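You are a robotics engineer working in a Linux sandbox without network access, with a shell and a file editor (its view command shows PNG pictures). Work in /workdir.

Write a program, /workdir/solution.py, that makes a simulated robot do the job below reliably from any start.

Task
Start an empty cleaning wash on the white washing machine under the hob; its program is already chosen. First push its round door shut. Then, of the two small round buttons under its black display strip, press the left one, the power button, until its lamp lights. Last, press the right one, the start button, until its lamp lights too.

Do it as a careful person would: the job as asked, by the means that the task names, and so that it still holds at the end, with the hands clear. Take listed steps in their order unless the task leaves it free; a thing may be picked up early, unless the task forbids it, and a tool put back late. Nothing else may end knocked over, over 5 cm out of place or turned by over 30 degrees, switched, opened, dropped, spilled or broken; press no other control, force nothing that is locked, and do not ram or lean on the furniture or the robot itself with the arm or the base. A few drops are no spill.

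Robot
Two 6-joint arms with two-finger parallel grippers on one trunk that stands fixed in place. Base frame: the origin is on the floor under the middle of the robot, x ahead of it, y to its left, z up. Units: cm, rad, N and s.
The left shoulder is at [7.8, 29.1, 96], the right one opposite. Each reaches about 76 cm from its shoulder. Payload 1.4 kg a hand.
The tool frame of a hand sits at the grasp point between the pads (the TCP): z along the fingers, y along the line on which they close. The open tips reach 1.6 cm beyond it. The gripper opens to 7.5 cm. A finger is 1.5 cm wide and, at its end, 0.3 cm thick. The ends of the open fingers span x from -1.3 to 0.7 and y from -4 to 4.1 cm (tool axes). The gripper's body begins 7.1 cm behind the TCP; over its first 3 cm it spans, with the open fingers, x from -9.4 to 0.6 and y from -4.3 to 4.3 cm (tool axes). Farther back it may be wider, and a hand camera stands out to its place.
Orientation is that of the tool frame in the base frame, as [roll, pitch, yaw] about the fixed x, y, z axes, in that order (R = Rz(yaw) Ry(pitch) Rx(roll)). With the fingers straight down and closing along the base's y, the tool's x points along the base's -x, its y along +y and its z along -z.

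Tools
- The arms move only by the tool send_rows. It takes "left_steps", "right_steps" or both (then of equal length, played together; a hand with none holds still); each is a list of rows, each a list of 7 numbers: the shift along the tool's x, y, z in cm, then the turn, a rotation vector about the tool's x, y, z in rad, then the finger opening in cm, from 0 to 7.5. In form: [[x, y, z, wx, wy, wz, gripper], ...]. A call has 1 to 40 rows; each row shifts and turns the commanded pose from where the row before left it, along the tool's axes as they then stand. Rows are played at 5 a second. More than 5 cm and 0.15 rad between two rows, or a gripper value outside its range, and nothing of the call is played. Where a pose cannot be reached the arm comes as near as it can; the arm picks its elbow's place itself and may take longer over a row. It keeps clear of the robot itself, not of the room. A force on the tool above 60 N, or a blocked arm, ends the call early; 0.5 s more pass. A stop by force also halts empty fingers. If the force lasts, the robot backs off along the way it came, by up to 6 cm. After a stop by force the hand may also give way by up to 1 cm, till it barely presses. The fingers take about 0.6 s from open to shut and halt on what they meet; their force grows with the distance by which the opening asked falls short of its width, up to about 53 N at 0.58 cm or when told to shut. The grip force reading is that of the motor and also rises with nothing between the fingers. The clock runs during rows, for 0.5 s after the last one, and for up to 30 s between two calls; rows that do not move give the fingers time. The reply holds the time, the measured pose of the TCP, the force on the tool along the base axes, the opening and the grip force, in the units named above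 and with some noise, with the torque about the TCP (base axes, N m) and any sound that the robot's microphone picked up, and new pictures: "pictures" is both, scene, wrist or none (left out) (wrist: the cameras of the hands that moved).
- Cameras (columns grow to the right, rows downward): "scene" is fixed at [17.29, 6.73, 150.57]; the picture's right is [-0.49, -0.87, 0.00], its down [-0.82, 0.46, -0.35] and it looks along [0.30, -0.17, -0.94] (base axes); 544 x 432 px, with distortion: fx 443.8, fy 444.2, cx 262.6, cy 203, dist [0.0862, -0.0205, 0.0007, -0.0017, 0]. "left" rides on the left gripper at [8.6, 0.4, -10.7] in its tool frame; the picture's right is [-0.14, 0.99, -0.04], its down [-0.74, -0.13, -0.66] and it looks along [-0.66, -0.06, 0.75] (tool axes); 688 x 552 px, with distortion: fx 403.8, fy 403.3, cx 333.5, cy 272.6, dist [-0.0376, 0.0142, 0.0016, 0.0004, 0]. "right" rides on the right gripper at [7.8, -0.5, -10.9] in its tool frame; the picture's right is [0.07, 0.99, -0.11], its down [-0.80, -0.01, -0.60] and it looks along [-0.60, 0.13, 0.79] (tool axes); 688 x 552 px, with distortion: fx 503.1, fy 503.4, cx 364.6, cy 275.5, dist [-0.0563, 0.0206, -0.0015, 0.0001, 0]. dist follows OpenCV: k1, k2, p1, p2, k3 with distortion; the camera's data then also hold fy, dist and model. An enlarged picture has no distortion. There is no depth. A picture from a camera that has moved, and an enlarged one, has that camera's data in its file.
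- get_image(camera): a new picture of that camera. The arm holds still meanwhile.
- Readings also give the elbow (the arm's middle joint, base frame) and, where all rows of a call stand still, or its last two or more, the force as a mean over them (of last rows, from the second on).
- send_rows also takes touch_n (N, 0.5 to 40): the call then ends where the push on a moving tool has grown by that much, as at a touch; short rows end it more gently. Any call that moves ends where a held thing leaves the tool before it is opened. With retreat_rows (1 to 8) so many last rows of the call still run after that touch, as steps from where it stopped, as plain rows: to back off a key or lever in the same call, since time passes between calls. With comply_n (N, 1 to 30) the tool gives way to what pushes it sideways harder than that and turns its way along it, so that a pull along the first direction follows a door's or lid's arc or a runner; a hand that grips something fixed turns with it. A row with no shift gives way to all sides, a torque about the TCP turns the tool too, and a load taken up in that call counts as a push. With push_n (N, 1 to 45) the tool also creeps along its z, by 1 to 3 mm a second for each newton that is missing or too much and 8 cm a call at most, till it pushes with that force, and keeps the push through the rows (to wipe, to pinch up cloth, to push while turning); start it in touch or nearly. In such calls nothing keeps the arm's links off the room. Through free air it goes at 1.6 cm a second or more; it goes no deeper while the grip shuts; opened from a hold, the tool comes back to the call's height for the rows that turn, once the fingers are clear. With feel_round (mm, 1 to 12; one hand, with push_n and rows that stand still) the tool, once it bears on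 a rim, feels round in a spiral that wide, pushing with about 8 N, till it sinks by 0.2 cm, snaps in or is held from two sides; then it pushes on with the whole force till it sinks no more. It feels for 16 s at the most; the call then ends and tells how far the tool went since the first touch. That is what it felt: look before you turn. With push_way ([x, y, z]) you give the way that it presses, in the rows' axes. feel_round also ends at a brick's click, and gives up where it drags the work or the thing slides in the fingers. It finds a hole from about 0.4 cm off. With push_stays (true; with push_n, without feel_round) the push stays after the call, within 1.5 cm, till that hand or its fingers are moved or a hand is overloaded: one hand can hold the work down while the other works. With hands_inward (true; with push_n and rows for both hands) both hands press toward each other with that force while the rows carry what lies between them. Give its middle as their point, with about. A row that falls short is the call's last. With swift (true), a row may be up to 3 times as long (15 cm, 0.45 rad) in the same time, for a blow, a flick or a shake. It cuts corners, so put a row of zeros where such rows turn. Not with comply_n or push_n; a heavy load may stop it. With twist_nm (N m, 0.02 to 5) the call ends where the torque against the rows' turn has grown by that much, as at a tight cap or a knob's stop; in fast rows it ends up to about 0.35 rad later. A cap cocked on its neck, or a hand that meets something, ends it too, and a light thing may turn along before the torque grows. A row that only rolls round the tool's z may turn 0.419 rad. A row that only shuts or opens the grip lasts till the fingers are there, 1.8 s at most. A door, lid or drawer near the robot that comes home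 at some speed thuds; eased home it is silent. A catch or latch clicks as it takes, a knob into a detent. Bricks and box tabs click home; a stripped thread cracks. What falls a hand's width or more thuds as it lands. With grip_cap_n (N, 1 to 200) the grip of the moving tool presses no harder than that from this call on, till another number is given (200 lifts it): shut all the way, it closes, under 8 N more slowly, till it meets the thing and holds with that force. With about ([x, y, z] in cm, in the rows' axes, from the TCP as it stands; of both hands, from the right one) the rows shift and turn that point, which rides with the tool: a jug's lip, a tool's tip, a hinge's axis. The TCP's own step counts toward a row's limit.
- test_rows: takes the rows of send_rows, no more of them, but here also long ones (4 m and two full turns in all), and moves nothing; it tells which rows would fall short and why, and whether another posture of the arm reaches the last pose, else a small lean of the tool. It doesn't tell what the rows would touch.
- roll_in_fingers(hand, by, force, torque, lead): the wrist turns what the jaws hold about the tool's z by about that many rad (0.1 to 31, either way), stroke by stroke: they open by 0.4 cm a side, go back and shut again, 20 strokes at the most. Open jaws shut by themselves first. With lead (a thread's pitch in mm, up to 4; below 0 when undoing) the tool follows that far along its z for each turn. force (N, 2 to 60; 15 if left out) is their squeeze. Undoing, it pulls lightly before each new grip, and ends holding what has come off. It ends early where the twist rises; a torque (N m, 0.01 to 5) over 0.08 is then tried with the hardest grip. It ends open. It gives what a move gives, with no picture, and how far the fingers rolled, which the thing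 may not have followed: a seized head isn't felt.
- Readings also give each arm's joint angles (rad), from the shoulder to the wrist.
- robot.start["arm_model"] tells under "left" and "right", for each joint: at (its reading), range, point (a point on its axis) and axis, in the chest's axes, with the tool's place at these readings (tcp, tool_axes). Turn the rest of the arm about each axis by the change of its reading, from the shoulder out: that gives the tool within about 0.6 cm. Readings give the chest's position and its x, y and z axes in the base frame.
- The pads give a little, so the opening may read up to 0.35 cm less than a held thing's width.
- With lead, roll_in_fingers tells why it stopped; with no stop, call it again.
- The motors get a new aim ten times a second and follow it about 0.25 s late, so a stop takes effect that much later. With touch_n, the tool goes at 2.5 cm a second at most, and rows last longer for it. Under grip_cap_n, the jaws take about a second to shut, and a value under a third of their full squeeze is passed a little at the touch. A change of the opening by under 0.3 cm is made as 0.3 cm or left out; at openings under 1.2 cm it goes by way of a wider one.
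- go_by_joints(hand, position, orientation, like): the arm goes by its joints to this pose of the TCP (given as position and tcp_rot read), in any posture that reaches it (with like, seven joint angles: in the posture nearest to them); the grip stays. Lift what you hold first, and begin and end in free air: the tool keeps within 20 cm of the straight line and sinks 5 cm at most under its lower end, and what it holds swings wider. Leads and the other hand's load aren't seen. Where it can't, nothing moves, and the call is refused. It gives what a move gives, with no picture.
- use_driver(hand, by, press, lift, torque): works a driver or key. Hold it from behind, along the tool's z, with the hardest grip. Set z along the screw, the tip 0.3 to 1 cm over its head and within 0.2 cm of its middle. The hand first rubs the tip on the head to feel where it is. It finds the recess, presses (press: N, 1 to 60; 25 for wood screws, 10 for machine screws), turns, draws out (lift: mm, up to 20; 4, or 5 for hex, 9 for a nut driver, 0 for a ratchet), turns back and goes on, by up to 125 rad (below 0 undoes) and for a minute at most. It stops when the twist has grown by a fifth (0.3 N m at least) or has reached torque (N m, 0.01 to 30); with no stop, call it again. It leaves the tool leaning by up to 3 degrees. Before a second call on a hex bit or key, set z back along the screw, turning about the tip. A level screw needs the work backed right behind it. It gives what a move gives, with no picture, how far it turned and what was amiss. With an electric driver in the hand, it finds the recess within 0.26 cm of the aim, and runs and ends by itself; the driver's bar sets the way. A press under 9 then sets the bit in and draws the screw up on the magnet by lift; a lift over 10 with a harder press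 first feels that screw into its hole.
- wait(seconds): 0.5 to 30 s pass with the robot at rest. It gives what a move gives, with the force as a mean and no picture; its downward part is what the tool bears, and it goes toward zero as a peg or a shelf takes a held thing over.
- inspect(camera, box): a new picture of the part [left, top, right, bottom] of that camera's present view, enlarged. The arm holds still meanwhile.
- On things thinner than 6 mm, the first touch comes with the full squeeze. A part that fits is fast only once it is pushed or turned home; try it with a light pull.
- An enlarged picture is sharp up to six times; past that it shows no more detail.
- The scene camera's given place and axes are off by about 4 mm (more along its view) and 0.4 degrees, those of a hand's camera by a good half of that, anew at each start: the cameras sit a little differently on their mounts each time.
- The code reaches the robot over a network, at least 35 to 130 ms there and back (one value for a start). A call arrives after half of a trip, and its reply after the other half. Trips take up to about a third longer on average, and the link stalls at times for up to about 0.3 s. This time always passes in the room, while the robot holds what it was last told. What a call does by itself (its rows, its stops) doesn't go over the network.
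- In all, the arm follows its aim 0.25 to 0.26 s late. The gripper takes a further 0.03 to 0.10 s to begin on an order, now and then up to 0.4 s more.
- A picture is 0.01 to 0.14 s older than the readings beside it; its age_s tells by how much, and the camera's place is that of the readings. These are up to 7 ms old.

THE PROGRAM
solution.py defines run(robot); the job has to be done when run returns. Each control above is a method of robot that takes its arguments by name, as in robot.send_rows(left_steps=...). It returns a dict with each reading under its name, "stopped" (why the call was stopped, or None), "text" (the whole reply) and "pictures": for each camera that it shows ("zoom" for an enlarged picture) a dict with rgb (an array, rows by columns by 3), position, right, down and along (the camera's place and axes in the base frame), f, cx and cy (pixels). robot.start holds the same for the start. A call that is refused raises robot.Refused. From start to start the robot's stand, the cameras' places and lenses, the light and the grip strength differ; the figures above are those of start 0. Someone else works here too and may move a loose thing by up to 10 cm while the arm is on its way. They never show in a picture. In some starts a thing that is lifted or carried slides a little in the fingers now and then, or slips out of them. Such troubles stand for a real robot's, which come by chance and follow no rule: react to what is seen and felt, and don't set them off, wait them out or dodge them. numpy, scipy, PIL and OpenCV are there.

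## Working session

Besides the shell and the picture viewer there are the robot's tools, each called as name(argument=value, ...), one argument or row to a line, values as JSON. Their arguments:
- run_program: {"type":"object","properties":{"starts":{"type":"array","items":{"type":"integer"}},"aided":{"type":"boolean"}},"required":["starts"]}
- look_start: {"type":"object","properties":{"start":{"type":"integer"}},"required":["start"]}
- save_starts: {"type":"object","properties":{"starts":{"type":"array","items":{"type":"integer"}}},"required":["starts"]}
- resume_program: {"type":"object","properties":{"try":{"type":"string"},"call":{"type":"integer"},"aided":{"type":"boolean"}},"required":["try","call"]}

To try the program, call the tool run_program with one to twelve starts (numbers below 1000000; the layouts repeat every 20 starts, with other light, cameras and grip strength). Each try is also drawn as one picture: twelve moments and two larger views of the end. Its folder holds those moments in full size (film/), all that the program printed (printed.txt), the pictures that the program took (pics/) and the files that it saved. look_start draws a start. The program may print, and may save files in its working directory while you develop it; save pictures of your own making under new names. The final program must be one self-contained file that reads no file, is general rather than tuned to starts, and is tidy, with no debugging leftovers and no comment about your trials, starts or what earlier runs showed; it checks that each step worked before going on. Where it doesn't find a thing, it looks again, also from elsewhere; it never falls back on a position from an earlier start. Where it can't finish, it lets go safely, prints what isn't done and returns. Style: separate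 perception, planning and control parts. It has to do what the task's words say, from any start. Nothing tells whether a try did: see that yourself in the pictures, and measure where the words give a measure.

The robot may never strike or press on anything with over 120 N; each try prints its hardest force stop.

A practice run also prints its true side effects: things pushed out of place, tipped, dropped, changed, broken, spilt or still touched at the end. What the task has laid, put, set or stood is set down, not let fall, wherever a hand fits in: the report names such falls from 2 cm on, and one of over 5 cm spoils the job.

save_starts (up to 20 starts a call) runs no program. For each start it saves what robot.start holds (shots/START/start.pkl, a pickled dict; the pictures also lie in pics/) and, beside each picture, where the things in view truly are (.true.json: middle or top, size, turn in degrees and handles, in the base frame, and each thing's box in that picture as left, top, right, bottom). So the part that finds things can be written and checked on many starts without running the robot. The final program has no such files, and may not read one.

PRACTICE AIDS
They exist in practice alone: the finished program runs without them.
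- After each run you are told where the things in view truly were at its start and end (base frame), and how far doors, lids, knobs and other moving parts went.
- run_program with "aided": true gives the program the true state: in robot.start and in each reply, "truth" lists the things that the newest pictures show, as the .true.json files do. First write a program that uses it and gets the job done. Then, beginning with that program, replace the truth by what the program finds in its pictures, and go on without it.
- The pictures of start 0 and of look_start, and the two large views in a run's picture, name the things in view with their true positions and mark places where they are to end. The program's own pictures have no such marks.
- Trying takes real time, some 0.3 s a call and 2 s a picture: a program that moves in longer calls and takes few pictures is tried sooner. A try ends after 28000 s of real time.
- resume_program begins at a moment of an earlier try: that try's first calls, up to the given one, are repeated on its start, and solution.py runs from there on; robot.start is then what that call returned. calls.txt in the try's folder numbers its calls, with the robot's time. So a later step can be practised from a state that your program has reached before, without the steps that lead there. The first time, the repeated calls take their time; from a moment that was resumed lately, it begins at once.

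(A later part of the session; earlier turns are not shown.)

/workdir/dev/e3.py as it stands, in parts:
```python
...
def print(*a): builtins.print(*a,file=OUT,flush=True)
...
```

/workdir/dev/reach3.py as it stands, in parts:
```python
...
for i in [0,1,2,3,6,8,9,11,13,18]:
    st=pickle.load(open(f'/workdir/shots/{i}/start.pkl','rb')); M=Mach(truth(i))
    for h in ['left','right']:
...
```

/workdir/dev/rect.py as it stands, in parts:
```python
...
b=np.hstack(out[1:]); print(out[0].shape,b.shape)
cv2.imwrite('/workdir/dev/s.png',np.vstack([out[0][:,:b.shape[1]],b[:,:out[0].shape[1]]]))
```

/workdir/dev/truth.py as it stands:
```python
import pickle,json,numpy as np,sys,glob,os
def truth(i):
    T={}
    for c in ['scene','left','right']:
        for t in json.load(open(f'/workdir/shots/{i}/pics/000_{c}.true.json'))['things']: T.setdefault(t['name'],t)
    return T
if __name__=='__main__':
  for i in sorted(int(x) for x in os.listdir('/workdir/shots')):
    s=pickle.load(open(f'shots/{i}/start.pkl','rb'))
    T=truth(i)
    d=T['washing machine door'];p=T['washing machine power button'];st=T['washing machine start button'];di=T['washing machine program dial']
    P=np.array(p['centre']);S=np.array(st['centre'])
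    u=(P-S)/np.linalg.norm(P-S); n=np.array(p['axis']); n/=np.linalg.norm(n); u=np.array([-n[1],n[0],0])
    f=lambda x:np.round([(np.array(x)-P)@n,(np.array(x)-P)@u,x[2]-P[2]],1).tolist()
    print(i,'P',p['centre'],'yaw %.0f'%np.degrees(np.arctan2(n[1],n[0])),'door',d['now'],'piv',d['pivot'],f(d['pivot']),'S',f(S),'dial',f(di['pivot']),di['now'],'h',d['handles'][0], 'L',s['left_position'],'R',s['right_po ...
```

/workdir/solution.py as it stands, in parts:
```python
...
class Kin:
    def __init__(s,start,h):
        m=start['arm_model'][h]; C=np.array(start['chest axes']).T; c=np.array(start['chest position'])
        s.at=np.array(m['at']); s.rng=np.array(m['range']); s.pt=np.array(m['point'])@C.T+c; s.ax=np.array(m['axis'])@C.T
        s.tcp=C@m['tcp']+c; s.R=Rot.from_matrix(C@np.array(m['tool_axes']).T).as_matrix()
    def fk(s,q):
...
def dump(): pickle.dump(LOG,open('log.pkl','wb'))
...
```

```bash
mkdir -p /workdir/src && cd /workdir/src && cat > 1_model.py <<'E'
"""Start a wash: push the washing machine's door shut, then press Power, then Start.

Perception fits a drawing of the machine's front to the edges in the pictures.
Planning picks the arm and the slant of the hand with which the soft joints can push.
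Control moves an arm and presses with it. The job, at the end, checks step by step.
Units are cm, rad and N.
"""
from dataclasses import dataclass, replace
from itertools import product

import cv2
import numpy as np
from scipy.ndimage import map_coordinates
from scipy.spatial.transform import Rotation

deg = np.radians


class Trouble(Exception):
    """A step of the job could not be done."""


def rotation(vector):
    return Rotation.from_rotvec(vector).as_matrix()


def rotation_vector(matrix):
    return Rotation.from_matrix(matrix).as_rotvec()


def length(vector):
    return np.linalg.norm(vector, axis=-1)


def unit(vector):
    return vector / np.maximum(length(vector), 1e-9)[..., None]


def across(vector, direction):
    """The part of a vector at right angles to a unit direction."""
    return vector - np.sum(vector * direction, axis=-1, keepdims=True) * direction


def bearing(vector):
    return np.arctan2(vector[..., 1], vector[..., 0])


# ======================================================================================
# The appliance
# ======================================================================================
# Its own axes: x into the machine, y to the left, z up, from the foot of the power button.

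STRIP = (2.5, -12.5, 5.1, 2.0)          # display strip: left, right, top, bottom
BUTTONS = {"power": 0.0, "start": -10.5}
BUTTON_HEIGHT = 0.45
HINGE = np.array([-1.3, 38.6, -31.85])
DOOR_MIDDLE = 23.1                      # from the hinge
DOOR_RADIUS = 23.0
DOOR_FACE = 3.0                         # outer face of the white ring, from the hinge's plane
RING_MIDDLE = 19.0                      # radius at which the ring is pushed
CATCH_ANGLE = deg(2.5)                  # the door meets its catch here


@dataclass(frozen=True)
class Washer:
    """Where the machine stands in the base frame, and how far its door is open."""
    origin: np.ndarray
    yaw: float
    door: float = 0.0
    scale: float = 1.0

    @property
    def axes(self):
        return rotation([0, 0, self.yaw])

    def to_base(self, points):
        return self.origin + self.scale * np.asarray(points) @ self.axes.T

    def to_own(self, points):
        return (points - self.origin) @ self.axes / self.scale

    def door_axes(self):
        return rotation([0, 0, self.yaw - self.door])

    def door_to_base(self, points):
        """Door points are given from the door's middle, in the axes of the shut door."""
        from_hinge = np.asarray(points) - [0, DOOR_MIDDLE, 0]
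        return self.to_base(HINGE) + self.scale * from_hinge @ self.door_axes().T

    def to_door(self, points):
        from_hinge = (points - self.to_base(HINGE)) @ self.door_axes() / self.scale
        return from_hinge + [0, DOOR_MIDDLE, 0]

    def strip_middle(self):
        return self.to_base([0, np.mean(STRIP[:2]), np.mean(STRIP[2:])])


E
cat > 3_planning.py <<'E'
# ======================================================================================
# Planning
# ======================================================================================
# A pose is the place of the shut fingers' tip together with the tool's axes.

FINGERTIP = np.array([-0.8, 0.0, 1.6])                              # in the tool frame
JOINT_STIFFNESS = np.array([8e3, 8e3, 8e3, 8e3, 1e3, 1e3, 1e3])     # N cm / rad
HAND_SPHERES = np.array([[-8.4, -3.5, -8.1, 1], [-8.4, 3.5, -8.1, 1],   # x, y, z, radius
                         [-0.4, -3.5, -8.1, 1], [-0.4, 3.5, -8.1, 1],
                         [-4.4, 0.0, -13.0, 6], [8.5, 0.0, -11.5, 3]])
LINK_RADIUS = 5.0
FRICTION_ANGLE = deg(12)    # a push may lean this far from the normal without slipping
STAND_OFF = 6.0             # the tip waits this far in front of what it will push
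MAX_GIVE = 22.0             # an arm that trails its command much farther counts as blocked


def tool_axes(azimuth, dip):
    """Fingers toward that azimuth and that far below level, with the camera underneath."""
    azimuth, dip = np.broadcast_arrays(azimuth, dip)
    z = np.stack([np.cos(azimuth) * np.cos(dip), np.sin(azimuth) * np.cos(dip), -np.sin(dip)], -1)
    y = np.stack([-np.sin(azimuth), np.cos(azimuth), 0 * azimuth], -1)
    return np.stack([np.cross(y, z), y, z], -1)


class Kinematics:
    """One arm's geometry. All methods work on stacks of postures or poses."""

    def __init__(self, start, side):
        model = start["arm_model"][side]
        chest, chest_axes = np.array(start["chest position"]), np.array(start["chest axes"])
        self.side = side
        self.home = np.array(model["at"])
        self.low, self.high = np.array(model["range"]).T
        self.points = chest + np.array(model["point"]) @ chest_axes
        self.directions = np.array(model["axis"]) @ chest_axes
        self.tool = Rotation.from_matrix((model["tool_axes"] @ chest_axes).T).as_matrix()
        self.tip = chest + model["tcp"] @ chest_axes + self.tool @ FINGERTIP
        self.shoulder = self.points[1]

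    def forward(self, joints):
        """Tip, tool axes, and a point on and the direction of each joint's axis."""
        turn, shift = np.tile(np.eye(3), (len(joints), 1, 1)), np.zeros((len(joints), 3))
        points, directions = [], []
        for point, direction, angle in zip(self.points, self.directions, (joints - self.home).T):
            points.append(turn @ point + shift)
            directions.append(turn @ direction)
            turn = turn @ rotation(np.outer(angle, direction))
            shift = points[-1] - turn @ point
        return turn @ self.tip + shift, turn @ self.tool, np.stack(points, 1), np.stack(directions, 1)

    def poses(self, joints):
        return list(zip(*self.forward(joints)[:2]))

    def inverse(self, tips, tools):
        """Postures for the poses, and whether each one reaches its pose."""
        joints = np.tile(self.home, (len(tips), 1))
        for _ in range(30):
            tip, tool, points, directions = self.forward(joints)
            error = np.hstack([tips - tip, 20 * rotation_vector(tools @ tool.mT)])
            jacobian = np.dstack([np.cross(directions, tip[:, None] - points), 20 * directions]).mT
            damped = jacobian @ jacobian.mT + np.eye(6)
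            step = (jacobian.mT @ np.linalg.solve(damped, error[..., None]))[..., 0]
            step /= np.maximum(1, np.abs(step).max(1, keepdims=True) / 0.35)
            joints = np.clip(joints + step, self.low, self.high)
        return joints, length(error) < 0.1

    def slack(self, joints):
        """Angle left before a joint's end, a straight elbow or a folded wrist."""
        _, _, points, _ = self.forward(joints)
        to_ends = np.minimum(joints - self.low, self.high - joints)
        to_ends[:, 5] -= 0.12
        upper_arm, forearm = unit(points[:, 3] - points[:, 1]), unit(points[:, 4] - points[:, 3])
        bend = np.arccos(np.clip(np.sum(upper_arm * forearm, 1), -1, 1))
        return np.minimum(to_ends[:, self.high > self.low].min(1), bend - 0.2)

    def pushing(self, joints, normal, force):
        """The command that makes the soft joints push with that force from these postures.

        The push leans toward the hand's own line as far as friction allows, to spare the wrist.
        """
        tip, _, points, directions = self.forward(joints)
        hand = unit(tip - points[:, 5])
        sideways = across(hand, normal)
        lean = np.minimum(np.arcsin(length(sideways)), FRICTION_ANGLE)
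        push = np.reshape(force, (-1, 1)) * (normal + np.tan(lean)[:, None] * unit(sideways))
        torque = np.sum(np.cross(directions, tip[:, None] - points) * push[:, None], 2)
        return joints + torque / JOINT_STIFFNESS


def gap_to_furniture(washer, points):
    """Distance from points to the line of kitchen fronts, the dial, the door or its handle."""
    own, door = washer.to_own(points), washer.to_door(points)
    dial = length(own - [0.0, 15.5, 1.6]) - 4.0
    disc = np.hypot(np.maximum(length(door[..., 1:]) - DOOR_RADIUS, 0),
                    np.maximum(np.abs(door[..., 0]) - DOOR_FACE, 0))
    handle = length(np.maximum(np.abs(door - [-5.0, -21.3, 0.0]) - [2.5, 1.2, 6.0], 0))
    return np.min([-own[..., 0], dial, disc, handle], axis=0)


def clearance(kinematics, washer, joints):
    """Room around the arm and the hand's body, and room around the fingertip."""
    tip, tool, points, _ = kinematics.forward(joints)
    spheres = tip[:, None] + (HAND_SPHERES[:, :3] - FINGERTIP) @ tool.mT
    hand = gap_to_furniture(washer, spheres) - HAND_SPHERES[:, 3]
    links = gap_to_furniture(washer, points[:, 3:6]) - LINK_RADIUS
    return np.minimum(hand.min(1), links.min(1)), gap_to_furniture(washer, tip)


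def plan_routes(kinematics, washer, start, goal):
    """Ways through free air from one posture to another, the straightest first."""
    share = np.linspace(0, 1, 13)[:, None]
    for swivel, dip in ((1, 1), (0.5, 1), (2, 1), (1, 0.5), (1, 2), (0.5, 0.5), (2, 2)):
        route = start + (goal - start) * share ** np.array([swivel, 1, 1, 1, dip, 1, 1])
        if washer is not None:
            room = np.minimum(*clearance(kinematics, washer, route))
            if room.min() < min(4.0, room[0] - 0.5, room[-1] - 0.5):
                continue
        yield kinematics.poses(route[1:])


@dataclass
class Track:
    """Places on a surface that the tip is to push in turn, and the force needed at the last."""
    points: np.ndarray
    normals: np.ndarray
    force: float


@dataclass
class Push:
    """How one arm follows a track: first posture in front of it, last the hardest command."""
    side: str
    track: Track
    postures: np.ndarray
    cost: float


def door_tracks(washer, angles, handle_force):
    """Tracks of spots on the door's white ring, between its handle and its top."""
    doors = [replace(washer, door=angle) for angle in angles]
    normals = np.array([door.door_axes()[:, 0] for door in doors])
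    tracks = []
    for above_handle in deg([32, 40, 50, 60, 72]):
        spot = [-DOOR_FACE, -RING_MIDDLE * np.cos(above_handle), RING_MIDDLE * np.sin(above_handle)]
        leverage = (DOOR_MIDDLE + RING_MIDDLE) / (DOOR_MIDDLE - spot[1])
        points = np.array([door.door_to_base(spot) for door in doors])
        tracks.append(Track(points, normals, handle_force * leverage))
    return tracks


def button_track(washer, name):
    """From the button's face to a little behind the panel, as a reserve of reach."""
    points = washer.to_base([[depth, BUTTONS[name], 0] for depth in (-BUTTON_HEIGHT, 0.7)])
    return Track(points, np.tile(washer.axes[:, 0], (2, 1)), 20.0)


def plan_pushes(kinematics, washer, track):
    """All the slants of the hand with which this arm can follow the track and push."""
    points = np.vstack([track.points[0] - STAND_OFF * track.normals[0], track.points])
    normals = np.vstack([track.normals[0], track.normals])
    ease, dip = np.array(list(product(np.linspace(0, 0.6, 7), deg(np.arange(5, 41, 5))))).T
    facing, outward = bearing(normals), bearing(points - kinematics.shoulder)
    tools = tool_axes(facing + ease[:, None] * (outward - facing), dip[:, None])
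    joints, reached = kinematics.inverse(np.tile(points, (len(dip), 1)), tools.reshape(-1, 3, 3))

    def worst(values):
        return values.reshape(len(dip), -1).min(1)

    postures = joints.reshape(len(dip), -1, 7)
    hardest = kinematics.pushing(postures[:, -1], normals[-1], track.force)
    room = worst(clearance(kinematics, replace(washer, door=0.0), joints)[0])
    room = np.minimum(room, clearance(kinematics, washer, postures[:, 1])[0])
    slack = np.minimum(worst(kinematics.slack(joints)), kinematics.slack(hardest))
    slant = np.arccos(worst(np.sum(tools[..., 2] * normals, -1)))
    give = length(kinematics.forward(hardest)[0] - points[-1])
    wrist_bend = length((hardest - postures[:, -1])[:, 4:])
    cost = (2 * wrist_bend + give / 25 + slant + track.force / 50
            + 5 * np.maximum(0.2 - slack, 0) + 0.3 * np.maximum(3 - room, 0))
    usable = worst(reached) & (slack > 0.03) & (room > 1.2) & (give < MAX_GIVE)
    return [Push(kinematics.side, track, np.vstack([postures[i], hardest[i]]), cost[i])
            for i in np.flatnonzero(usable)]


def mirrored(side, x, y, z, azimuth, dip):
    """A pose given for the left hand (angles in degrees), for either hand."""
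    sign = 1 if side == "left" else -1
    return np.array([x, sign * y, z], float), tool_axes(sign * deg(azimuth), deg(dip))


def rest_pose(side):
    """Drawn back above the robot's own shoulder plate."""
    return mirrored(side, 30, 26, 105, -10, 72)


def search_poses():
    """Hands close to the robot, with the cameras looking out at the height of a control panel."""
    looks = [("left", -50, 42), ("left", -20, 42), ("right", -20, 50), ("left", -80, 42),
             ("left", -45, 55), ("right", -50, 45), ("right", 10, 55), ("left", 10, 45)]
    return [(side, mirrored(side, 33, 16, 97, azimuth, dip)) for side, azimuth, dip in looks]


def survey_pose(side, washer, variant):
    """A pose close to the robot from which the strip and the door show beside the fingers."""
    shift, lift = ((0, 0), (-6, -4), (6, 3))[variant % 3]
    tip = np.array([32, 17 + shift, 96 + lift] if side == "left" else [29, -12 - shift, 98 + lift])
    camera = tip
    for _ in range(4):
        sight = unit(washer.strip_middle() - camera)
        tool = tool_axes(bearing(sight) + deg(20), min(deg(44) - np.arcsin(sight[2]), deg(85)))
        camera = tip + tool @ (HAND_SPHERES[-1, :3] - FINGERTIP)
    return tip, tool


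E
cat > 4_control.py <<'E'
# ======================================================================================
# Control
# ======================================================================================

class Arm:
    """Moves one arm with its fingers shut, and keeps track of the pose that it was told."""

    def __init__(self, robot, side):
        self.robot, self.side = robot, side
        self.kinematics = Kinematics(robot.start, side)
        self.reading = robot.start
        self.aim = self.pose
        self.clicked = False

    @property
    def pose(self):
        tool = Rotation.from_euler("xyz", self.reading[f"{self.side}_tcp_rot"]).as_matrix()
        return self.reading[f"{self.side}_position"] + tool @ FINGERTIP, tool

    @property
    def tip(self):
        return self.pose[0]

    @property
    def joints(self):
        return np.array(self.reading[f"{self.side}_joint angles"])

    def _rows(self, poses, step, turn):
        rows = []
        for (tip, tool), (next_tip, next_tool) in zip([self.aim] + poses, poses):
            shift = next_tip - tip - (next_tool - tool) @ FINGERTIP
            twist = rotation_vector(tool.T @ next_tool)
            count = int(max(length(shift) / step, length(twist) / turn)) + 1
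            for i in range(count):
                along_tool = shift @ tool @ rotation(twist * i / count)
                rows.append([*(np.r_[along_tool, twist] / count).tolist(), 0.0])
        return rows

    def can_follow(self, poses):
        reply = self.robot.test_rows(**{f"{self.side}_steps": self._rows(poses, 50.0, 1.0)})
        return "would fall short" not in reply["text"]

    def follow(self, poses, step, settle=0):
        """Go through the poses, so many cm a row. A move that is cut short is Trouble."""
        rows = self._rows(poses, step, 0.1) + [[0.0] * 7] * settle
        for first in range(0, len(rows), 40):
            self.reading = self.robot.send_rows(**{f"{self.side}_steps": rows[first:first + 40]})
            self.clicked |= "click" in str(self.reading.get("heard"))
            if self.reading["stopped"] or "out of reach" in self.reading["text"]:
                self.aim = self.pose
                raise Trouble(self.reading["stopped"] or f"the {self.side} hand fell short")
        self.aim = poses[-1]

    def find_route(self, washer, goal, then=()):
        """A free route to that posture after which the poses in `then` are in reach too."""
        for route in plan_routes(self.kinematics, washer, self.joints, goal):
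            if self.can_follow(route + list(then)):
                return route
        return None

    def go_to(self, washer, pose):
        """Go to a pose through free air; False if no way leads there."""
        if length(pose[0] - self.aim[0]) < 0.2 and np.allclose(pose[1], self.aim[1], atol=0.02):
            return True
        goal, reached = self.kinematics.inverse(pose[0][None], pose[1][None])
        route = self.find_route(washer, goal[0]) if reached[0] else None
        if route:
            self.follow(route, step=3.5, settle=2)
        return bool(route)

    def shift(self, by, step=0.6):
        self.follow([(self.aim[0] + by, self.aim[1])], step, settle=1)

    def close_in(self, point, normal, gap):
        """Bring the tip to that gap in front of a point, making up for the joints' lag."""
        self.shift(point - gap * normal - self.tip)

    def touch(self, point, normal, beyond):
        """Creep toward a point until a click, or until the tip stays behind its command."""
        free_lag = (self.aim[0] - self.tip) @ normal
        while not self.clicked and (self.aim[0] - self.tip) @ normal < free_lag + 0.5:
            if (self.tip - point) @ normal > beyond:
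                raise Trouble("the fingertip met nothing")
            correction = np.clip(0.5 * across(point - self.tip, normal), -0.15, 0.15)
            self.shift(0.3 * normal + correction)

    def bear_down(self, normal, forces):
        """Push harder and harder until a click, a slip or the end of the arm's range."""
        first_touch = self.tip
        for force in forces:
            if self.clicked or length(across(self.tip - first_touch, normal)) > 2.0:
                return
            command = self.kinematics.poses(self.kinematics.pushing(self.joints[None], normal, force))
            if length(command[0][0] - self.tip) > MAX_GIVE or not self.can_follow(command):
                return
            self.follow(command, step=0.7, settle=2)

    def back_off(self, normal, waiting_pose):
        """Take the load off the joints, leave the surface squarely and return to that pose."""
        tip, tool = self.pose
        self.follow([(tip, tool), (tip - 2.0 * normal, tool), waiting_pose], step=1.0, settle=2)


E
cat > ../dev/aided_job.py <<'E'
import pickle
LOG=[]; TAG=['']; OUT=open('out.txt','w')
np.set_printoptions(precision=2,suppress=True,linewidth=200)
def note(*a): print(*a,file=OUT,flush=True)
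def tr(r): return {t['name']:t for t in r['truth']}
class Spy:
    def __init__(s,r): s.r=r; s.start=r.start; s.Refused=r.Refused; LOG.append(('start',r.start)); s.T=tr(r.start)
    def washer(s):
        T=s.T;P=np.array(tr(s.start)['washing machine power button']['centre']);piv=np.array(T['washing machine door']['pivot']);S=np.array(tr(s.start)['washing machine start button']['centre'])
        yaw=bearing(piv-S)-np.arctan2(49.1,-1.05)
        return Washer(P+rotation([0,0,yaw])[:,0]*0.25,yaw,deg(T['washing machine door']['now']))
    def __getattr__(s,n):
        def f(**kw):
            r=getattr(s.r,n)(**kw); s.T.update(tr(r))
            if n!='test_rows': LOG.append((TAG[0],r))
            elif 'fall short' in r['text']: note('   test:',r['text'][:200])
            if n=='send_rows':
                h='left' if 'left_steps' in kw else 'right'; W=s.washer(); R=Rotation.from_euler('xyz',r[h+'_tcp_rot']).as_matrix()
                note(TAG[0],h,r['time'],W.to_own(r[h+'_position']+R@FINGERTIP),'F',(r.get(h+'_mean force',r[h+'_force'])@W.axes).round(),r.get('heard',''),r['stopped'] or '',[s.T['washing machine '+x]['now'] for x in ('door','power button','start button')])
            return r
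        return f
def run(robot):
    robot=Spy(robot)
    try: job(robot)
    finally: pickle.dump(LOG,open('log.pkl','wb'))
def job(robot):
    arms={s:Arm(robot,s) for s in ('right','left')}
    def pic(c,t): TAG[0]=t; robot.get_image(camera=c)
    def rest():
        for s,a in arms.items(): assert a.go_to(robot.washer(),rest_pose(s))
    def survey():
        for s,a in arms.items(): assert a.go_to(robot.washer(),survey_pose(s,robot.washer(),0)); pic(s,'survey')
        rest(); pic('scene','survey')
    def take(tracks):
        W=robot.washer()
        P=sorted((p for a in arms.values() for t in tracks for p in plan_pushes(a.kinematics,W,t)),key=lambda p:p.cost)
        for p in P[:20]:
            a=arms[p.side]; route=a.find_route(W,p.postures[0],a.kinematics.poses(p.postures[1:]))
            if route:
                o=[b for b in arms.values() if b is not a][0]; o.go_to(W,rest_pose(o.side))
                note('PLAN',p.side,p.cost,p.postures[-2],p.postures[-1],p.track.force); a.follow(route,3.0,2); return a,p
        raise Trouble('no plan')
    for s,a in arms.items(): a.follow([rest_pose(s)],3.0)
    s,pose=search_poses()[0]; assert arms[s].go_to(None,pose); pic(s,'search')
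    survey()
    W=robot.washer(); TAG[0]='swing'
    a,p=take(door_tracks(W,np.linspace(W.door,deg(5),6),8)); poses=a.kinematics.poses(p.postures[1:-1])
    a.follow(poses,1.0); a.shift(-STAND_OFF*p.track.normals[-1],1.5); rest(); survey()
    W=robot.washer(); TAG[0]='latch'
    a,p=take(door_tracks(W,[W.door,CATCH_ANGLE,-deg(2)],42)); wait=a.aim; pic(a.side,'latch'); n=p.track.normals[1]; pt=p.track.points[1]
    a.close_in(p.track.points[0],n,2.0); a.close_in(pt,n,1.0); a.clicked=False; a.touch(pt,n,4); TAG[0]='bear'; a.bear_down(n,np.arange(4,50,4)); a.back_off(n,wait); pic(a.side,'latched'); rest(); survey()
    for name in BUTTONS:
        W=robot.washer(); TAG[0]=name
        a,p=take([button_track(W,name)]); wait=a.aim; n=p.track.normals[0]; pt=p.track.points[0]; pic(a.side,name+'_far')
        a.close_in(pt,n,3.0); a.close_in(pt,n,1.5); pic(a.side,name+'_near'); a.clicked=False
        a.touch(pt,n,2); TAG[0]='bear'; a.bear_down(n,np.arange(3,20,3)); pic(a.side,name+'_held'); a.back_off(n,wait); pic(a.side,name+'_after')
    rest()
E
cd .. && cat src/1_model.py src/3_planning.py src/4_control.py dev/aided_job.py > solution.py
cat > dev/plans.py <<'E'
import sys,pickle,time; sys.path.insert(0,'/workdir/dev')
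from truth import truth
exec(open('/workdir/src/1_model.py').read()+open('/workdir/src/3_planning.py').read())
np.set_printoptions(precision=2,suppress=True,linewidth=200)
def washer(T):
    P=np.array(T['washing machine power button']['centre']);piv=np.array(T['washing machine door']['pivot']);S=np.array(T['washing machine start button']['centre'])
    yaw=bearing(piv-S)-np.arctan2(49.1,-1.05)
    return Washer(P+rotation([0,0,yaw])[:,0]*0.25,yaw,deg(T['washing machine door']['now']))
if __name__=='__main__':
  for i in range(20):
    st=pickle.load(open(f'/workdir/shots/{i}/start.pkl','rb')); W=washer(truth(i)); K={s:Kinematics(st,s) for s in ('left','right')}; o=[]
    W5=replace(W,door=deg(5));W0=replace(W,door=0.)
    for nm,w,tracks in [('swing',W,door_tracks(W,np.linspace(W.door,deg(5),6),8)),('latch',W5,door_tracks(W,[deg(5),CATCH_ANGLE,-deg(2)],42)),('pw',W0,[button_track(W,'power')]),('st',W0,[button_track(W,'start')])]:
        o.append('|'+nm)
        for s,k in K.items():
            P=sorted((p for t in tracks for p in plan_pushes(k,w,t)),key=lambda p:p.cost)
            if not P: o.append(s[0]+':-'); continue
            p=P[0]; z=k.forward(p.postures[-2:-1])[1][0][:,2]; q0=k.inverse(*[x[None] for x in rest_pose(s)])[0][0]
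            o.append('%s:%.2f(az%.0f dn%.0f F%.0f r%d)'%(s[0],p.cost,np.degrees(bearing(z)-W.yaw),-np.degrees(np.arcsin(z[2])),p.track.force,len(list(plan_routes(k,w,q0,p.postures[0])))))
    ok=[k.inverse(*[np.array(x,float)[None] for x in survey_pose(s,W,v)])[1][0]*1 for s,k in K.items() for v in range(3)]
    print(i,*o,np.array(ok))
  print([K[s].inverse(p[0][None],p[1][None]) for s,p in search_poses()])
E
time python3 dev/plans.py
```

```text
0 |swing l:0.54(az-3 dn5 F12 r5) r:2.09(az36 dn30 F9 r2) |latch l:2.97(az4 dn10 F54 r2) r:2.85(az19 dn20 F45 r2) |pw l:0.63(az-0 dn5 F20 r7) r:1.07(az11 dn5 F20 r1) |st l:0.63(az0 dn5 F20 r6) r:0.93(az5 dn10 F20 r2) [1 1 1 1 1 1]
1 |swing l:0.64(az-5 dn10 F12 r6) r:1.61(az30 dn20 F9 r2) |latch l:3.25(az2 dn10 F54 r2) r:2.51(az19 dn10 F47 r2) |pw l:0.64(az0 dn5 F20 r5) r:1.03(az11 dn5 F20 r1) |st l:0.65(az0 dn5 F20 r5) r:0.94(az5 dn10 F20 r2) [1 1 1 1 1 1]
2 |swing l:- r:1.00(az3 dn25 F9 r2) |latch l:2.75(az2 dn20 F45 r1) r:2.13(az5 dn10 F50 r0) |pw l:0.87(az-0 dn10 F20 r2) r:0.71(az-0 dn5 F20 r1) |st l:0.75(az-0 dn5 F20 r1) r:1.08(az0 dn15 F20 r3) [1 1 1 1 1 1]
3 |swing l:0.92(az-5 dn20 F10 r7) r:1.65(az32 dn20 F9 r2) |latch l:- r:2.87(az21 dn10 F45 r2) |pw l:0.88(az0 dn10 F20 r5) r:1.23(az12 dn15 F20 r1) |st l:0.88(az-0 dn10 F20 r5) r:1.11(az11 dn15 F20 r1) [1 1 1 1 1 1]
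4 |swing l:0.81(az-5 dn15 F12 r6) r:1.60(az30 dn20 F9 r2) |latch l:- r:2.47(az19 dn10 F45 r2) |pw l:0.88(az0 dn10 F20 r5) r:1.02(az11 dn5 F20 r0) |st l:0.66(az0 dn5 F20 r3) r:1.02(az5 dn15 F20 r2) [1 1 1 1 1 1]
5 |swing l:0.84(az-5 dn15 F12 r7) r:1.63(az31 dn20 F9 r2) |latch l:- r:2.65(az20 dn15 F45 r2) |pw l:0.88(az-0 dn10 F20 r4) r:1.17(az12 dn10 F20 r1) |st l:0.76(az0 dn5 F20 r3) r:1.09(az10 dn15 F20 r1) [1 1 1 1 1 1]
6 |swing l:0.61(az-3 dn5 F12 r7) r:1.84(az38 dn20 F9 r2) |latch l:2.98(az4 dn10 F54 r3) r:2.58(az20 dn15 F45 r2) |pw l:0.63(az-0 dn5 F20 r7) r:1.09(az12 dn5 F20 r1) |st l:0.63(az0 dn5 F20 r5) r:1.00(az10 dn10 F20 r2) [1 1 1 1 1 1]
7 |swing l:0.75(az-5 dn15 F10 r7) r:1.67(az33 dn20 F9 r2) |latch l:- r:3.03(az21 dn10 F45 r2) |pw l:0.88(az-0 dn10 F20 r6) r:1.27(az12 dn15 F20 r2) |st l:0.87(az-0 dn10 F20 r5) r:1.24(az11 dn15 F20 r3) [1 1 1 1 1 1]
8 |swing l:0.64(az-5 dn10 F12 r7) r:1.39(az22 dn20 F9 r2) |latch l:2.68(az2 dn5 F61 r3) r:2.42(az13 dn15 F45 r2) |pw l:0.62(az-0 dn5 F20 r6) r:1.04(az11 dn10 F20 r3) |st l:0.64(az0 dn5 F20 r5) r:0.99(az4 dn15 F20 r3) [1 1 1 1 1 1]
9 |swing l:0.47(az-5 dn5 F12 r7) r:1.57(az29 dn20 F9 r3) |latch l:2.95(az3 dn10 F61 r4) r:2.40(az19 dn10 F45 r2) |pw l:0.61(az0 dn5 F20 r7) r:0.98(az11 dn5 F20 r2) |st l:0.63(az-0 dn5 F20 r6) r:0.96(az5 dn10 F20 r3) [1 1 1 1 1 1]
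10 |swing l:0.59(az-5 dn10 F10 r7) r:1.62(az31 dn20 F9 r2) |latch l:2.82(az2 dn5 F61 r3) r:2.64(az20 dn15 F45 r2) |pw l:0.62(az0 dn5 F20 r7) r:1.14(az12 dn10 F20 r2) |st l:0.63(az0 dn5 F20 r5) r:1.10(az10 dn15 F20 r3) [1 1 1 1 1 1]
11 |swing l:0.51(az-3 dn5 F12 r7) r:1.64(az32 dn20 F9 r2) |latch l:2.44(az2 dn5 F61 r4) r:2.80(az20 dn15 F45 r2) |pw l:0.62(az-0 dn5 F20 r7) r:1.21(az12 dn15 F20 r3) |st l:0.63(az0 dn5 F20 r6) r:1.09(az10 dn15 F20 r3) [1 1 1 1 1 1]
12 |swing l:0.81(az-5 dn15 F12 r6) r:1.58(az29 dn20 F9 r2) |latch l:- r:2.44(az19 dn10 F45 r2) |pw l:0.76(az-0 dn5 F20 r4) r:0.99(az11 dn5 F20 r1) |st l:0.65(az0 dn5 F20 r4) r:0.99(az5 dn10 F20 r2) [1 1 1 1 1 1]
13 |swing l:0.91(az-5 dn20 F10 r6) r:1.93(az42 dn20 F9 r2) |latch l:- r:2.98(az28 dn10 F45 r2) |pw l:1.13(az-0 dn15 F20 r5) r:1.25(az19 dn5 F20 r1) |st l:0.99(az0 dn10 F20 r5) r:1.24(az12 dn15 F20 r2) [1 1 1 1 1 1]
14 |swing l:0.75(az-5 dn15 F10 r7) r:1.66(az27 dn40 F9 r2) |latch l:- r:3.43(az28 dn20 F45 r2) |pw l:0.87(az-0 dn10 F20 r6) r:1.37(az19 dn15 F20 r3) |st l:0.78(az-0 dn5 F20 r5) r:1.26(az11 dn20 F20 r3) [1 1 1 1 1 1]
15 |swing l:0.81(az-5 dn15 F12 r7) r:1.64(az26 dn35 F9 r2) |latch l:- r:3.13(az21 dn10 F45 r2) |pw l:0.88(az-0 dn10 F20 r4) r:1.26(az18 dn10 F20 r2) |st l:0.79(az0 dn5 F20 r3) r:1.24(az10 dn20 F20 r3) [1 1 1 1 1 1]
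16 |swing l:0.78(az-5 dn15 F10 r6) r:1.58(az29 dn20 F9 r2) |latch l:- r:2.40(az19 dn10 F45 r2) |pw l:0.63(az0 dn5 F20 r4) r:0.99(az11 dn5 F20 r1) |st l:0.65(az0 dn5 F20 r5) r:0.98(az5 dn10 F20 r2) [1 1 1 1 1 1]
17 |swing l:0.82(az-3 dn15 F12 r6) r:1.93(az41 dn25 F9 r2) |latch l:- r:2.93(az21 dn10 F45 r2) |pw l:0.89(az-0 dn10 F20 r5) r:1.25(az19 dn5 F20 r1) |st l:0.89(az0 dn10 F20 r5) r:1.16(az11 dn15 F20 r1) [1 1 1 1 1 1]
18 |swing l:0.81(az-5 dn15 F12 r7) r:1.56(az27 dn30 F9 r3) |latch l:- r:3.46(az28 dn20 F45 r2) |pw l:0.88(az-0 dn10 F20 r5) r:1.34(az19 dn15 F20 r3) |st l:0.69(az0 dn5 F20 r4) r:1.24(az11 dn20 F20 r3) [1 1 1 1 1 1]
19 |swing l:0.81(az-5 dn15 F12 r7) r:1.64(az26 dn40 F9 r2) |latch l:- r:3.09(az21 dn10 F45 r2) |pw l:0.88(az-0 dn10 F20 r4) r:1.25(az18 dn10 F20 r2) |st l:0.75(az-0 dn5 F20 r4) r:1.22(az5 dn20 F20 r3) [1 1 1 1 1 1]
[(array([[ 0.27, -0.45,  0.  ,  2.36,  0.49,  1.14, -0.43]]), array([ True])), (array([[ 0.55, -0.52,  0.  ,  2.41,  0.42,  1.72,  0.14]]), array([ True])), (array([[ 0.53, -0.4 ,  0.  ,  2.26,  0.59,  1.69,  0.14]]), array([ True])), (array([[ 0.12, -0.15,  0.  ,  2.09,  0.89,  0.78, -1.14]]), array([ True])), (array([[ 0.38, -0.3 ,  0.  ,  2.15,  0.72,  1.34, -0.34]]), array([ True])), (array([[ 0.29, -0.41,  0.  ,  2.31,  0.55,  1.17, -0.44]]), array([ True])), (array([[ 0.66, -0.21,  0.  ,  2.06,  0.85,  2.01,  0.74]]), array([ True])), (array([[ 0.75, -0.3 ,  0.  ,  2.21,  0.7 ,  2.17,  0.76]]), array([ True]))]
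real	0m20.772s
user	0m20.190s
sys	0m0.166s
```

```bash
cd /workdir && python3 - <<'E'
s=open('src/3_planning.py').read()
a=s.index('def gap_to_furniture'); b=s.index('@dataclass\nclass Track')
s=s[:a]+'''def gap_to_box(points, middle, half_size):
    return length(np.maximum(np.abs(points - middle) - half_size, 0))


def gap_to_room(washer, points):
    """Distance to the robot's shoulder plate, the kitchen's fronts, the dial and the door."""
    plate = gap_to_box(points, *SHOULDER_PLATE)
    if washer is None:
        return plate
    own, door = washer.to_own(points), washer.to_door(points)
    disc = np.hypot(np.maximum(length(door[..., 1:]) - DOOR_RADIUS, 0),
                    np.maximum(np.abs(door[..., 0]) - DOOR_FACE, 0))
    return np.min([plate, -own[..., 0], gap_to_box(own, *DIAL), disc, gap_to_box(door, *HANDLE)], 0)


def clearance(kinematics, washer, joints):
    """Room around the arm and the hand's body, and room around the fingertip."""
    tip, tool, points, _ = kinematics.forward(joints)
    spheres = tip[:, None] + (HAND_SPHERES[:, :3] - FINGERTIP) @ tool.mT
    hand = gap_to_room(washer, spheres) - HAND_SPHERES[:, 3]
    links = gap_to_room(washer, points[:, 3:6]) - LINK_RADIUS
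    return np.minimum(hand.min(1), links.min(1)), gap_to_room(washer, tip)


def plan_routes(kinematics, washer, start, goal):
    """A few ways through free air from one posture to another, the best first.

    They differ in which joints move early and which late.
    """
    timing = np.array(list(product((1, 0.5, 2), repeat=5)))[:, [0, 1, 1, 2, 3, 4, 4]]
    routes = start + (goal - start) * np.linspace(0, 1, 15)[:, None] ** timing[:, None]
    postures = routes.reshape(-1, 7)
    room = np.minimum(*clearance(kinematics, washer, postures)).reshape(routes.shape[:2])
    tips = kinematics.forward(postures)[0].reshape(len(routes), -1, 3)
    cost = length(np.diff(tips, axis=1)).sum(1) + np.sum(np.maximum(7 - room, 0) ** 2, 1)
    free = room.min(1) > min(3.0, room[0, 0] - 0.5, room[0, -1] - 0.5)
    return [kinematics.poses(routes[i, 1:]) for i in np.argsort(cost) if free[i]][:9:3]


'''+s[b:]
s=s.replace("LINK_RADIUS = 5.0\n","LINK_RADIUS = 4.0\nSHOULDER_PLATE = ([4, 0, 85], [11, 43, 3])                          # middle, half size\n")
open('src/3_planning.py','w').write(s)
s=open('src/1_model.py').read()
s=s.replace("HINGE = ","DIAL = ([-1.5, 15.5, 1.6], [1.5, 2.7, 2.7])     # middle, half size\nHINGE = ").replace("RING_MIDDLE = ","HANDLE = ([-5.0, -21.3, 0.0], [2.5, 1.2, 6.0])  # middle, half size, in the door's axes\nRING_MIDDLE = ")
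open('src/1_model.py','w').write(s)
E
cat src/1_model.py src/3_planning.py src/4_control.py dev/aided_job.py > solution.py; python3 dev/plans.py | cut -c1-240 | sed -n '1p;3,5p;14,15p;19p'
```

```text
0 |swing l:0.54(az-3 dn5 F12 r3) r:2.54(az36 dn30 F9 r3) |latch l:2.97(az4 dn10 F54 r3) r:2.85(az19 dn20 F45 r3) |pw l:0.63(az-0 dn5 F20 r3) r:1.07(az11 dn5 F20 r3) |st l:0.63(az0 dn5 F20 r3) r:0.93(az5 dn10 F20 r3) [1 1 1 1 1 1]
2 |swing l:- r:1.22(az13 dn20 F10 r0) |latch l:2.75(az2 dn20 F45 r3) r:2.38(az5 dn15 F47 r3) |pw l:0.87(az-0 dn10 F20 r3) r:0.71(az-0 dn5 F20 r3) |st l:0.75(az-0 dn5 F20 r3) r:1.08(az0 dn15 F20 r3) [1 1 1 1 1 1]
3 |swing l:0.92(az-5 dn20 F10 r3) r:1.78(az33 dn30 F10 r3) |latch l:- r:2.87(az21 dn10 F45 r3) |pw l:0.88(az0 dn10 F20 r3) r:1.23(az12 dn15 F20 r3) |st l:0.88(az-0 dn10 F20 r3) r:1.11(az11 dn15 F20 r3) [1 1 1 1 1 1]
4 |swing l:0.81(az-5 dn15 F12 r3) r:1.74(az31 dn25 F10 r3) |latch l:- r:2.47(az19 dn10 F45 r3) |pw l:0.88(az0 dn10 F20 r3) r:1.02(az11 dn5 F20 r3) |st l:0.66(az0 dn5 F20 r3) r:1.02(az5 dn15 F20 r3) [1 1 1 1 1 1]
13 |swing l:0.91(az-5 dn20 F10 r3) r:2.04(az42 dn40 F9 r3) |latch l:- r:3.11(az28 dn15 F45 r3) |pw l:1.13(az-0 dn15 F20 r3) r:1.25(az19 dn5 F20 r3) |st l:0.99(az0 dn10 F20 r3) r:1.24(az12 dn15 F20 r3) [1 1 1 1 1 1]
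14 |swing l:0.75(az-5 dn15 F10 r3) r:1.76(az35 dn20 F10 r3) |latch l:- r:3.43(az28 dn20 F45 r3) |pw l:0.87(az-0 dn10 F20 r3) r:1.37(az19 dn15 F20 r3) |st l:0.80(az-1 dn5 F20 r3) r:1.26(az11 dn20 F20 r3) [1 1 1 1 1 1]
18 |swing l:0.81(az-5 dn15 F12 r3) r:1.66(az27 dn35 F10 r3) |latch l:- r:3.46(az28 dn20 F45 r3) |pw l:0.88(az-0 dn10 F20 r3) r:1.34(az19 dn15 F20 r3) |st l:0.95(az-7 dn10 F20 r3) r:1.24(az11 dn20 F20 r3) [1 1 1 1 1 1]
```

run_program(
  starts=[0,2,18],
  aided=true,
)

```text
start 0: the program ran to its end; ended at 169 s after 110 calls; force stops 0; side effects: none; picture: runs/009_start0/film.png
truly, at the start (base frame, cm): washing machine door middle [65.6, 9.4, 43.9], turned to 30.0 degrees (shut 0.0, open 130.0); washing machine power button middle [63.6, -11.7, 75.7], slid to -0.0 (shut 0.0, open 0.2); washing machine start button middle [56.9, -19.8, 75.7], slid to -0.0 (shut 0.0, open 0.2); washing machine program dial middle [73.0, 0.7, 77.3], turned to 90.0 degrees (shut 0.0, open 315.0); quilted pot grip middle [68.7, -28.2, 92.6]; microwave door middle [54.8, -50.1, 105.2], turned to 0.0 degrees (shut 0.0, open 95.0); seaside fridge magnet middle [49.6, -39.8, 65.6], turned -130.0 degrees
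truly, at the end (base frame, cm): washing machine door middle [73.1, -0.4, 43.9], turned to 0.0 degrees (shut 0.0, open 130.0); washing machine power button middle [63.6, -11.7, 75.7], slid to -0.0 (shut 0.0, open 0.2); washing machine start button middle [56.9, -19.8, 75.7], slid to -0.0 (shut 0.0, open 0.2); microwave door middle [54.8, -50.1, 105.2], turned to 0.0 degrees (shut 0.0, open 95.0); microwave power dial middle [39.8, -65.4, 110.3], turned to 180.0 degrees (shut 0.0, open 180.0); microwave timer dial middle [39.8, -65.4, 100.3], turned to 0.0 degrees (shut 0.0, open 240.0); quilted pot grip middle [68.7, -28.2, 92.6]
truly, parts that move: washing machine door turns from 0 (shut) to 130 (open) degrees: 30 at the start, -0 to 30 on the way, 0 at the end; washing machine power button slides from 0 (shut) to 2 (open) mm: -0 at the start, -0 to 2 on the way, -0 at the end; washing machine start button slides from 0 (shut) to 2 (open) mm: -0 at the start, -0 to 2 on the way, -0 at the end; washing machine program dial turns from 0 (shut) to 315 (open) degrees: 90 at the start, 90 to 90 on the way, 90 at the end; microwave door turns from 0 (shut) to 95 (open) degrees: 0 at the start, 0 to 0 on the way, 0 at the end; microwave power dial turns from 0 (shut) to 180 (open) degrees: 180 at the start, 180 to 180 on the way, 180 at the end; microwave timer dial turns from 0 (shut) to 240 (open) degrees: 0 at the start, 0 to 0 on the way, 0 at the end; washing machine soap drawer slides from 0 (shut) to 200 (open) mm: 0 at the start, 0 to 0 on the way, 0 at the end

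start 2: the program crashed; ended at 26 s after 36 calls; force stops 0; side effects: none; picture: runs/009_start2/film.png
truly, at the start (base frame, cm): washing machine door middle [45.7, 20.3, 43.4], turned to 30.0 degrees (shut 0.0, open 130.0); washing machine power button middle [57.8, 2.8, 75.3], slid to -0.0 (shut 0.0, open 0.2); washing machine start button middle [57.8, -7.7, 75.3], slid to -0.0 (shut 0.0, open 0.2); washing machine program dial middle [56.9, 18.3, 76.9], turned to 90.0 degrees (shut 0.0, open 315.0); seaside fridge magnet middle [65.1, -27.7, 65.2], turned -90.0 degrees
truly, at the end (base frame, cm): washing machine door middle [45.7, 20.3, 43.4], turned to 30.0 degrees (shut 0.0, open 130.0); washing machine power button middle [57.8, 2.8, 75.3], slid to -0.0 (shut 0.0, open 0.2); washing machine start button middle [57.8, -7.7, 75.3], slid to -0.0 (shut 0.0, open 0.2); washing machine program dial middle [56.9, 18.3, 76.9], turned to 90.0 degrees (shut 0.0, open 315.0)
truly, parts that move: washing machine door turns from 0 (shut) to 130 (open) degrees: 30 at the start, 30 to 30 on the way, 30 at the end; washing machine power button slides from 0 (shut) to 2 (open) mm: -0 at the start, -0 to -0 on the way, -0 at the end; washing machine start button slides from 0 (shut) to 2 (open) mm: -0 at the start, -0 to -0 on the way, -0 at the end; washing machine program dial turns from 0 (shut) to 315 (open) degrees: 90 at the start, 90 to 90 on the way, 90 at the end; washing machine soap drawer slides from 0 (shut) to 200 (open) mm: 0 at the start, 0 to 0 on the way, 0 at the end
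Traceback (most recent call last):
  File "solution.py", line 448, in run
    try: job(robot)
         ~~~^^^^^^^
  File "solution.py", line 471, in job
    a,p=take(door_tracks(W,np.linspace(W.door,deg(5),6),8)); poses=a.kinematics.poses(p.postures[1:-1])
        ~~~~^^^^^^^^^^^^^^^^^^^^^^^^^^^^^^^^^^^^^^^^^^^^^^^
  File "solution.py", line 466, in take
    raise Trouble('no plan')
<run_path>.Trouble: no plan

start 18: the program ran to its end; ended at 181 s after 130 calls; force stops 0; side effects: none; picture: runs/009_start18/film.png
truly, at the start (base frame, cm): washing machine door middle [52.5, -2.0, 44.1], turned to 30.0 degrees (shut 0.0, open 130.0); washing machine power button middle [46.2, -22.3, 75.9], slid to -0.0 (shut 0.0, open 0.2); washing machine start button middle [37.9, -28.8, 75.9], slid to -0.0 (shut 0.0, open 0.2); quilted pot grip middle [47.8, -39.4, 92.8]; gas hob front left knob middle [57.1, -36.1, 92.9], turned to 0.0 degrees (shut 0.0, open 160.0); washing machine program dial middle [57.8, -12.1, 77.5], turned to 90.0 degrees (shut 0.0, open 315.0); small saucepan middle [68.7, -25.5, 101.3], turned 148.0 degrees
truly, at the end (base frame, cm): washing machine door middle [57.8, -13.1, 44.1], turned to -0.0 degrees (shut 0.0, open 130.0); washing machine power button middle [46.2, -22.3, 75.9], slid to -0.0 (shut 0.0, open 0.2); washing machine start button middle [37.9, -28.8, 75.9], slid to -0.0 (shut 0.0, open 0.2); quilted pot grip middle [47.8, -39.4, 92.8]; microwave door middle [29.7, -58.0, 105.4], turned to 0.0 degrees (shut 0.0, open 95.0); gas hob front left knob middle [57.1, -36.1, 92.9], turned to 0.0 degrees (shut 0.0, open 160.0); gas hob back left knob middle [64.5, -45.6, 92.9], turned to 0.0 degrees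 (shut 0.0, open 160.0); washing machine program dial middle [57.8, -12.1, 77.5], turned to 90.0 degrees (shut 0.0, open 315.0); small saucepan middle [68.7, -25.5, 101.3], turned 148.0 degrees
truly, parts that move: washing machine door turns from 0 (shut) to 130 (open) degrees: 30 at the start, -0 to 30 on the way, -0 at the end; washing machine power button slides from 0 (shut) to 2 (open) mm: -0 at the start, -0 to 0.1 on the way, -0 at the end; washing machine start button slides from 0 (shut) to 2 (open) mm: -0 at the start, -0 to 0.1 on the way, -0 at the end; gas hob front left knob turns from 0 (shut) to 160 (open) degrees: 0 at the start, 0 to 0 on the way, 0 at the end; washing machine program dial turns from 0 (shut) to 315 (open) degrees: 90 at the start, 90 to 90 on the way, 90 at the end; microwave door turns from 0 (shut) to 95 (open) degrees: 0 at the start, 0 to 0 on the way, 0 at the end; gas hob back left knob turns from 0 (shut) to 160 (open) degrees: 0 at the start, 0 to 0 on the way, 0 at the end; washing machine soap drawer slides from 0 (shut) to 200 (open) mm: 0 at the start, 0 to 0 on the way, 0 at the end
```

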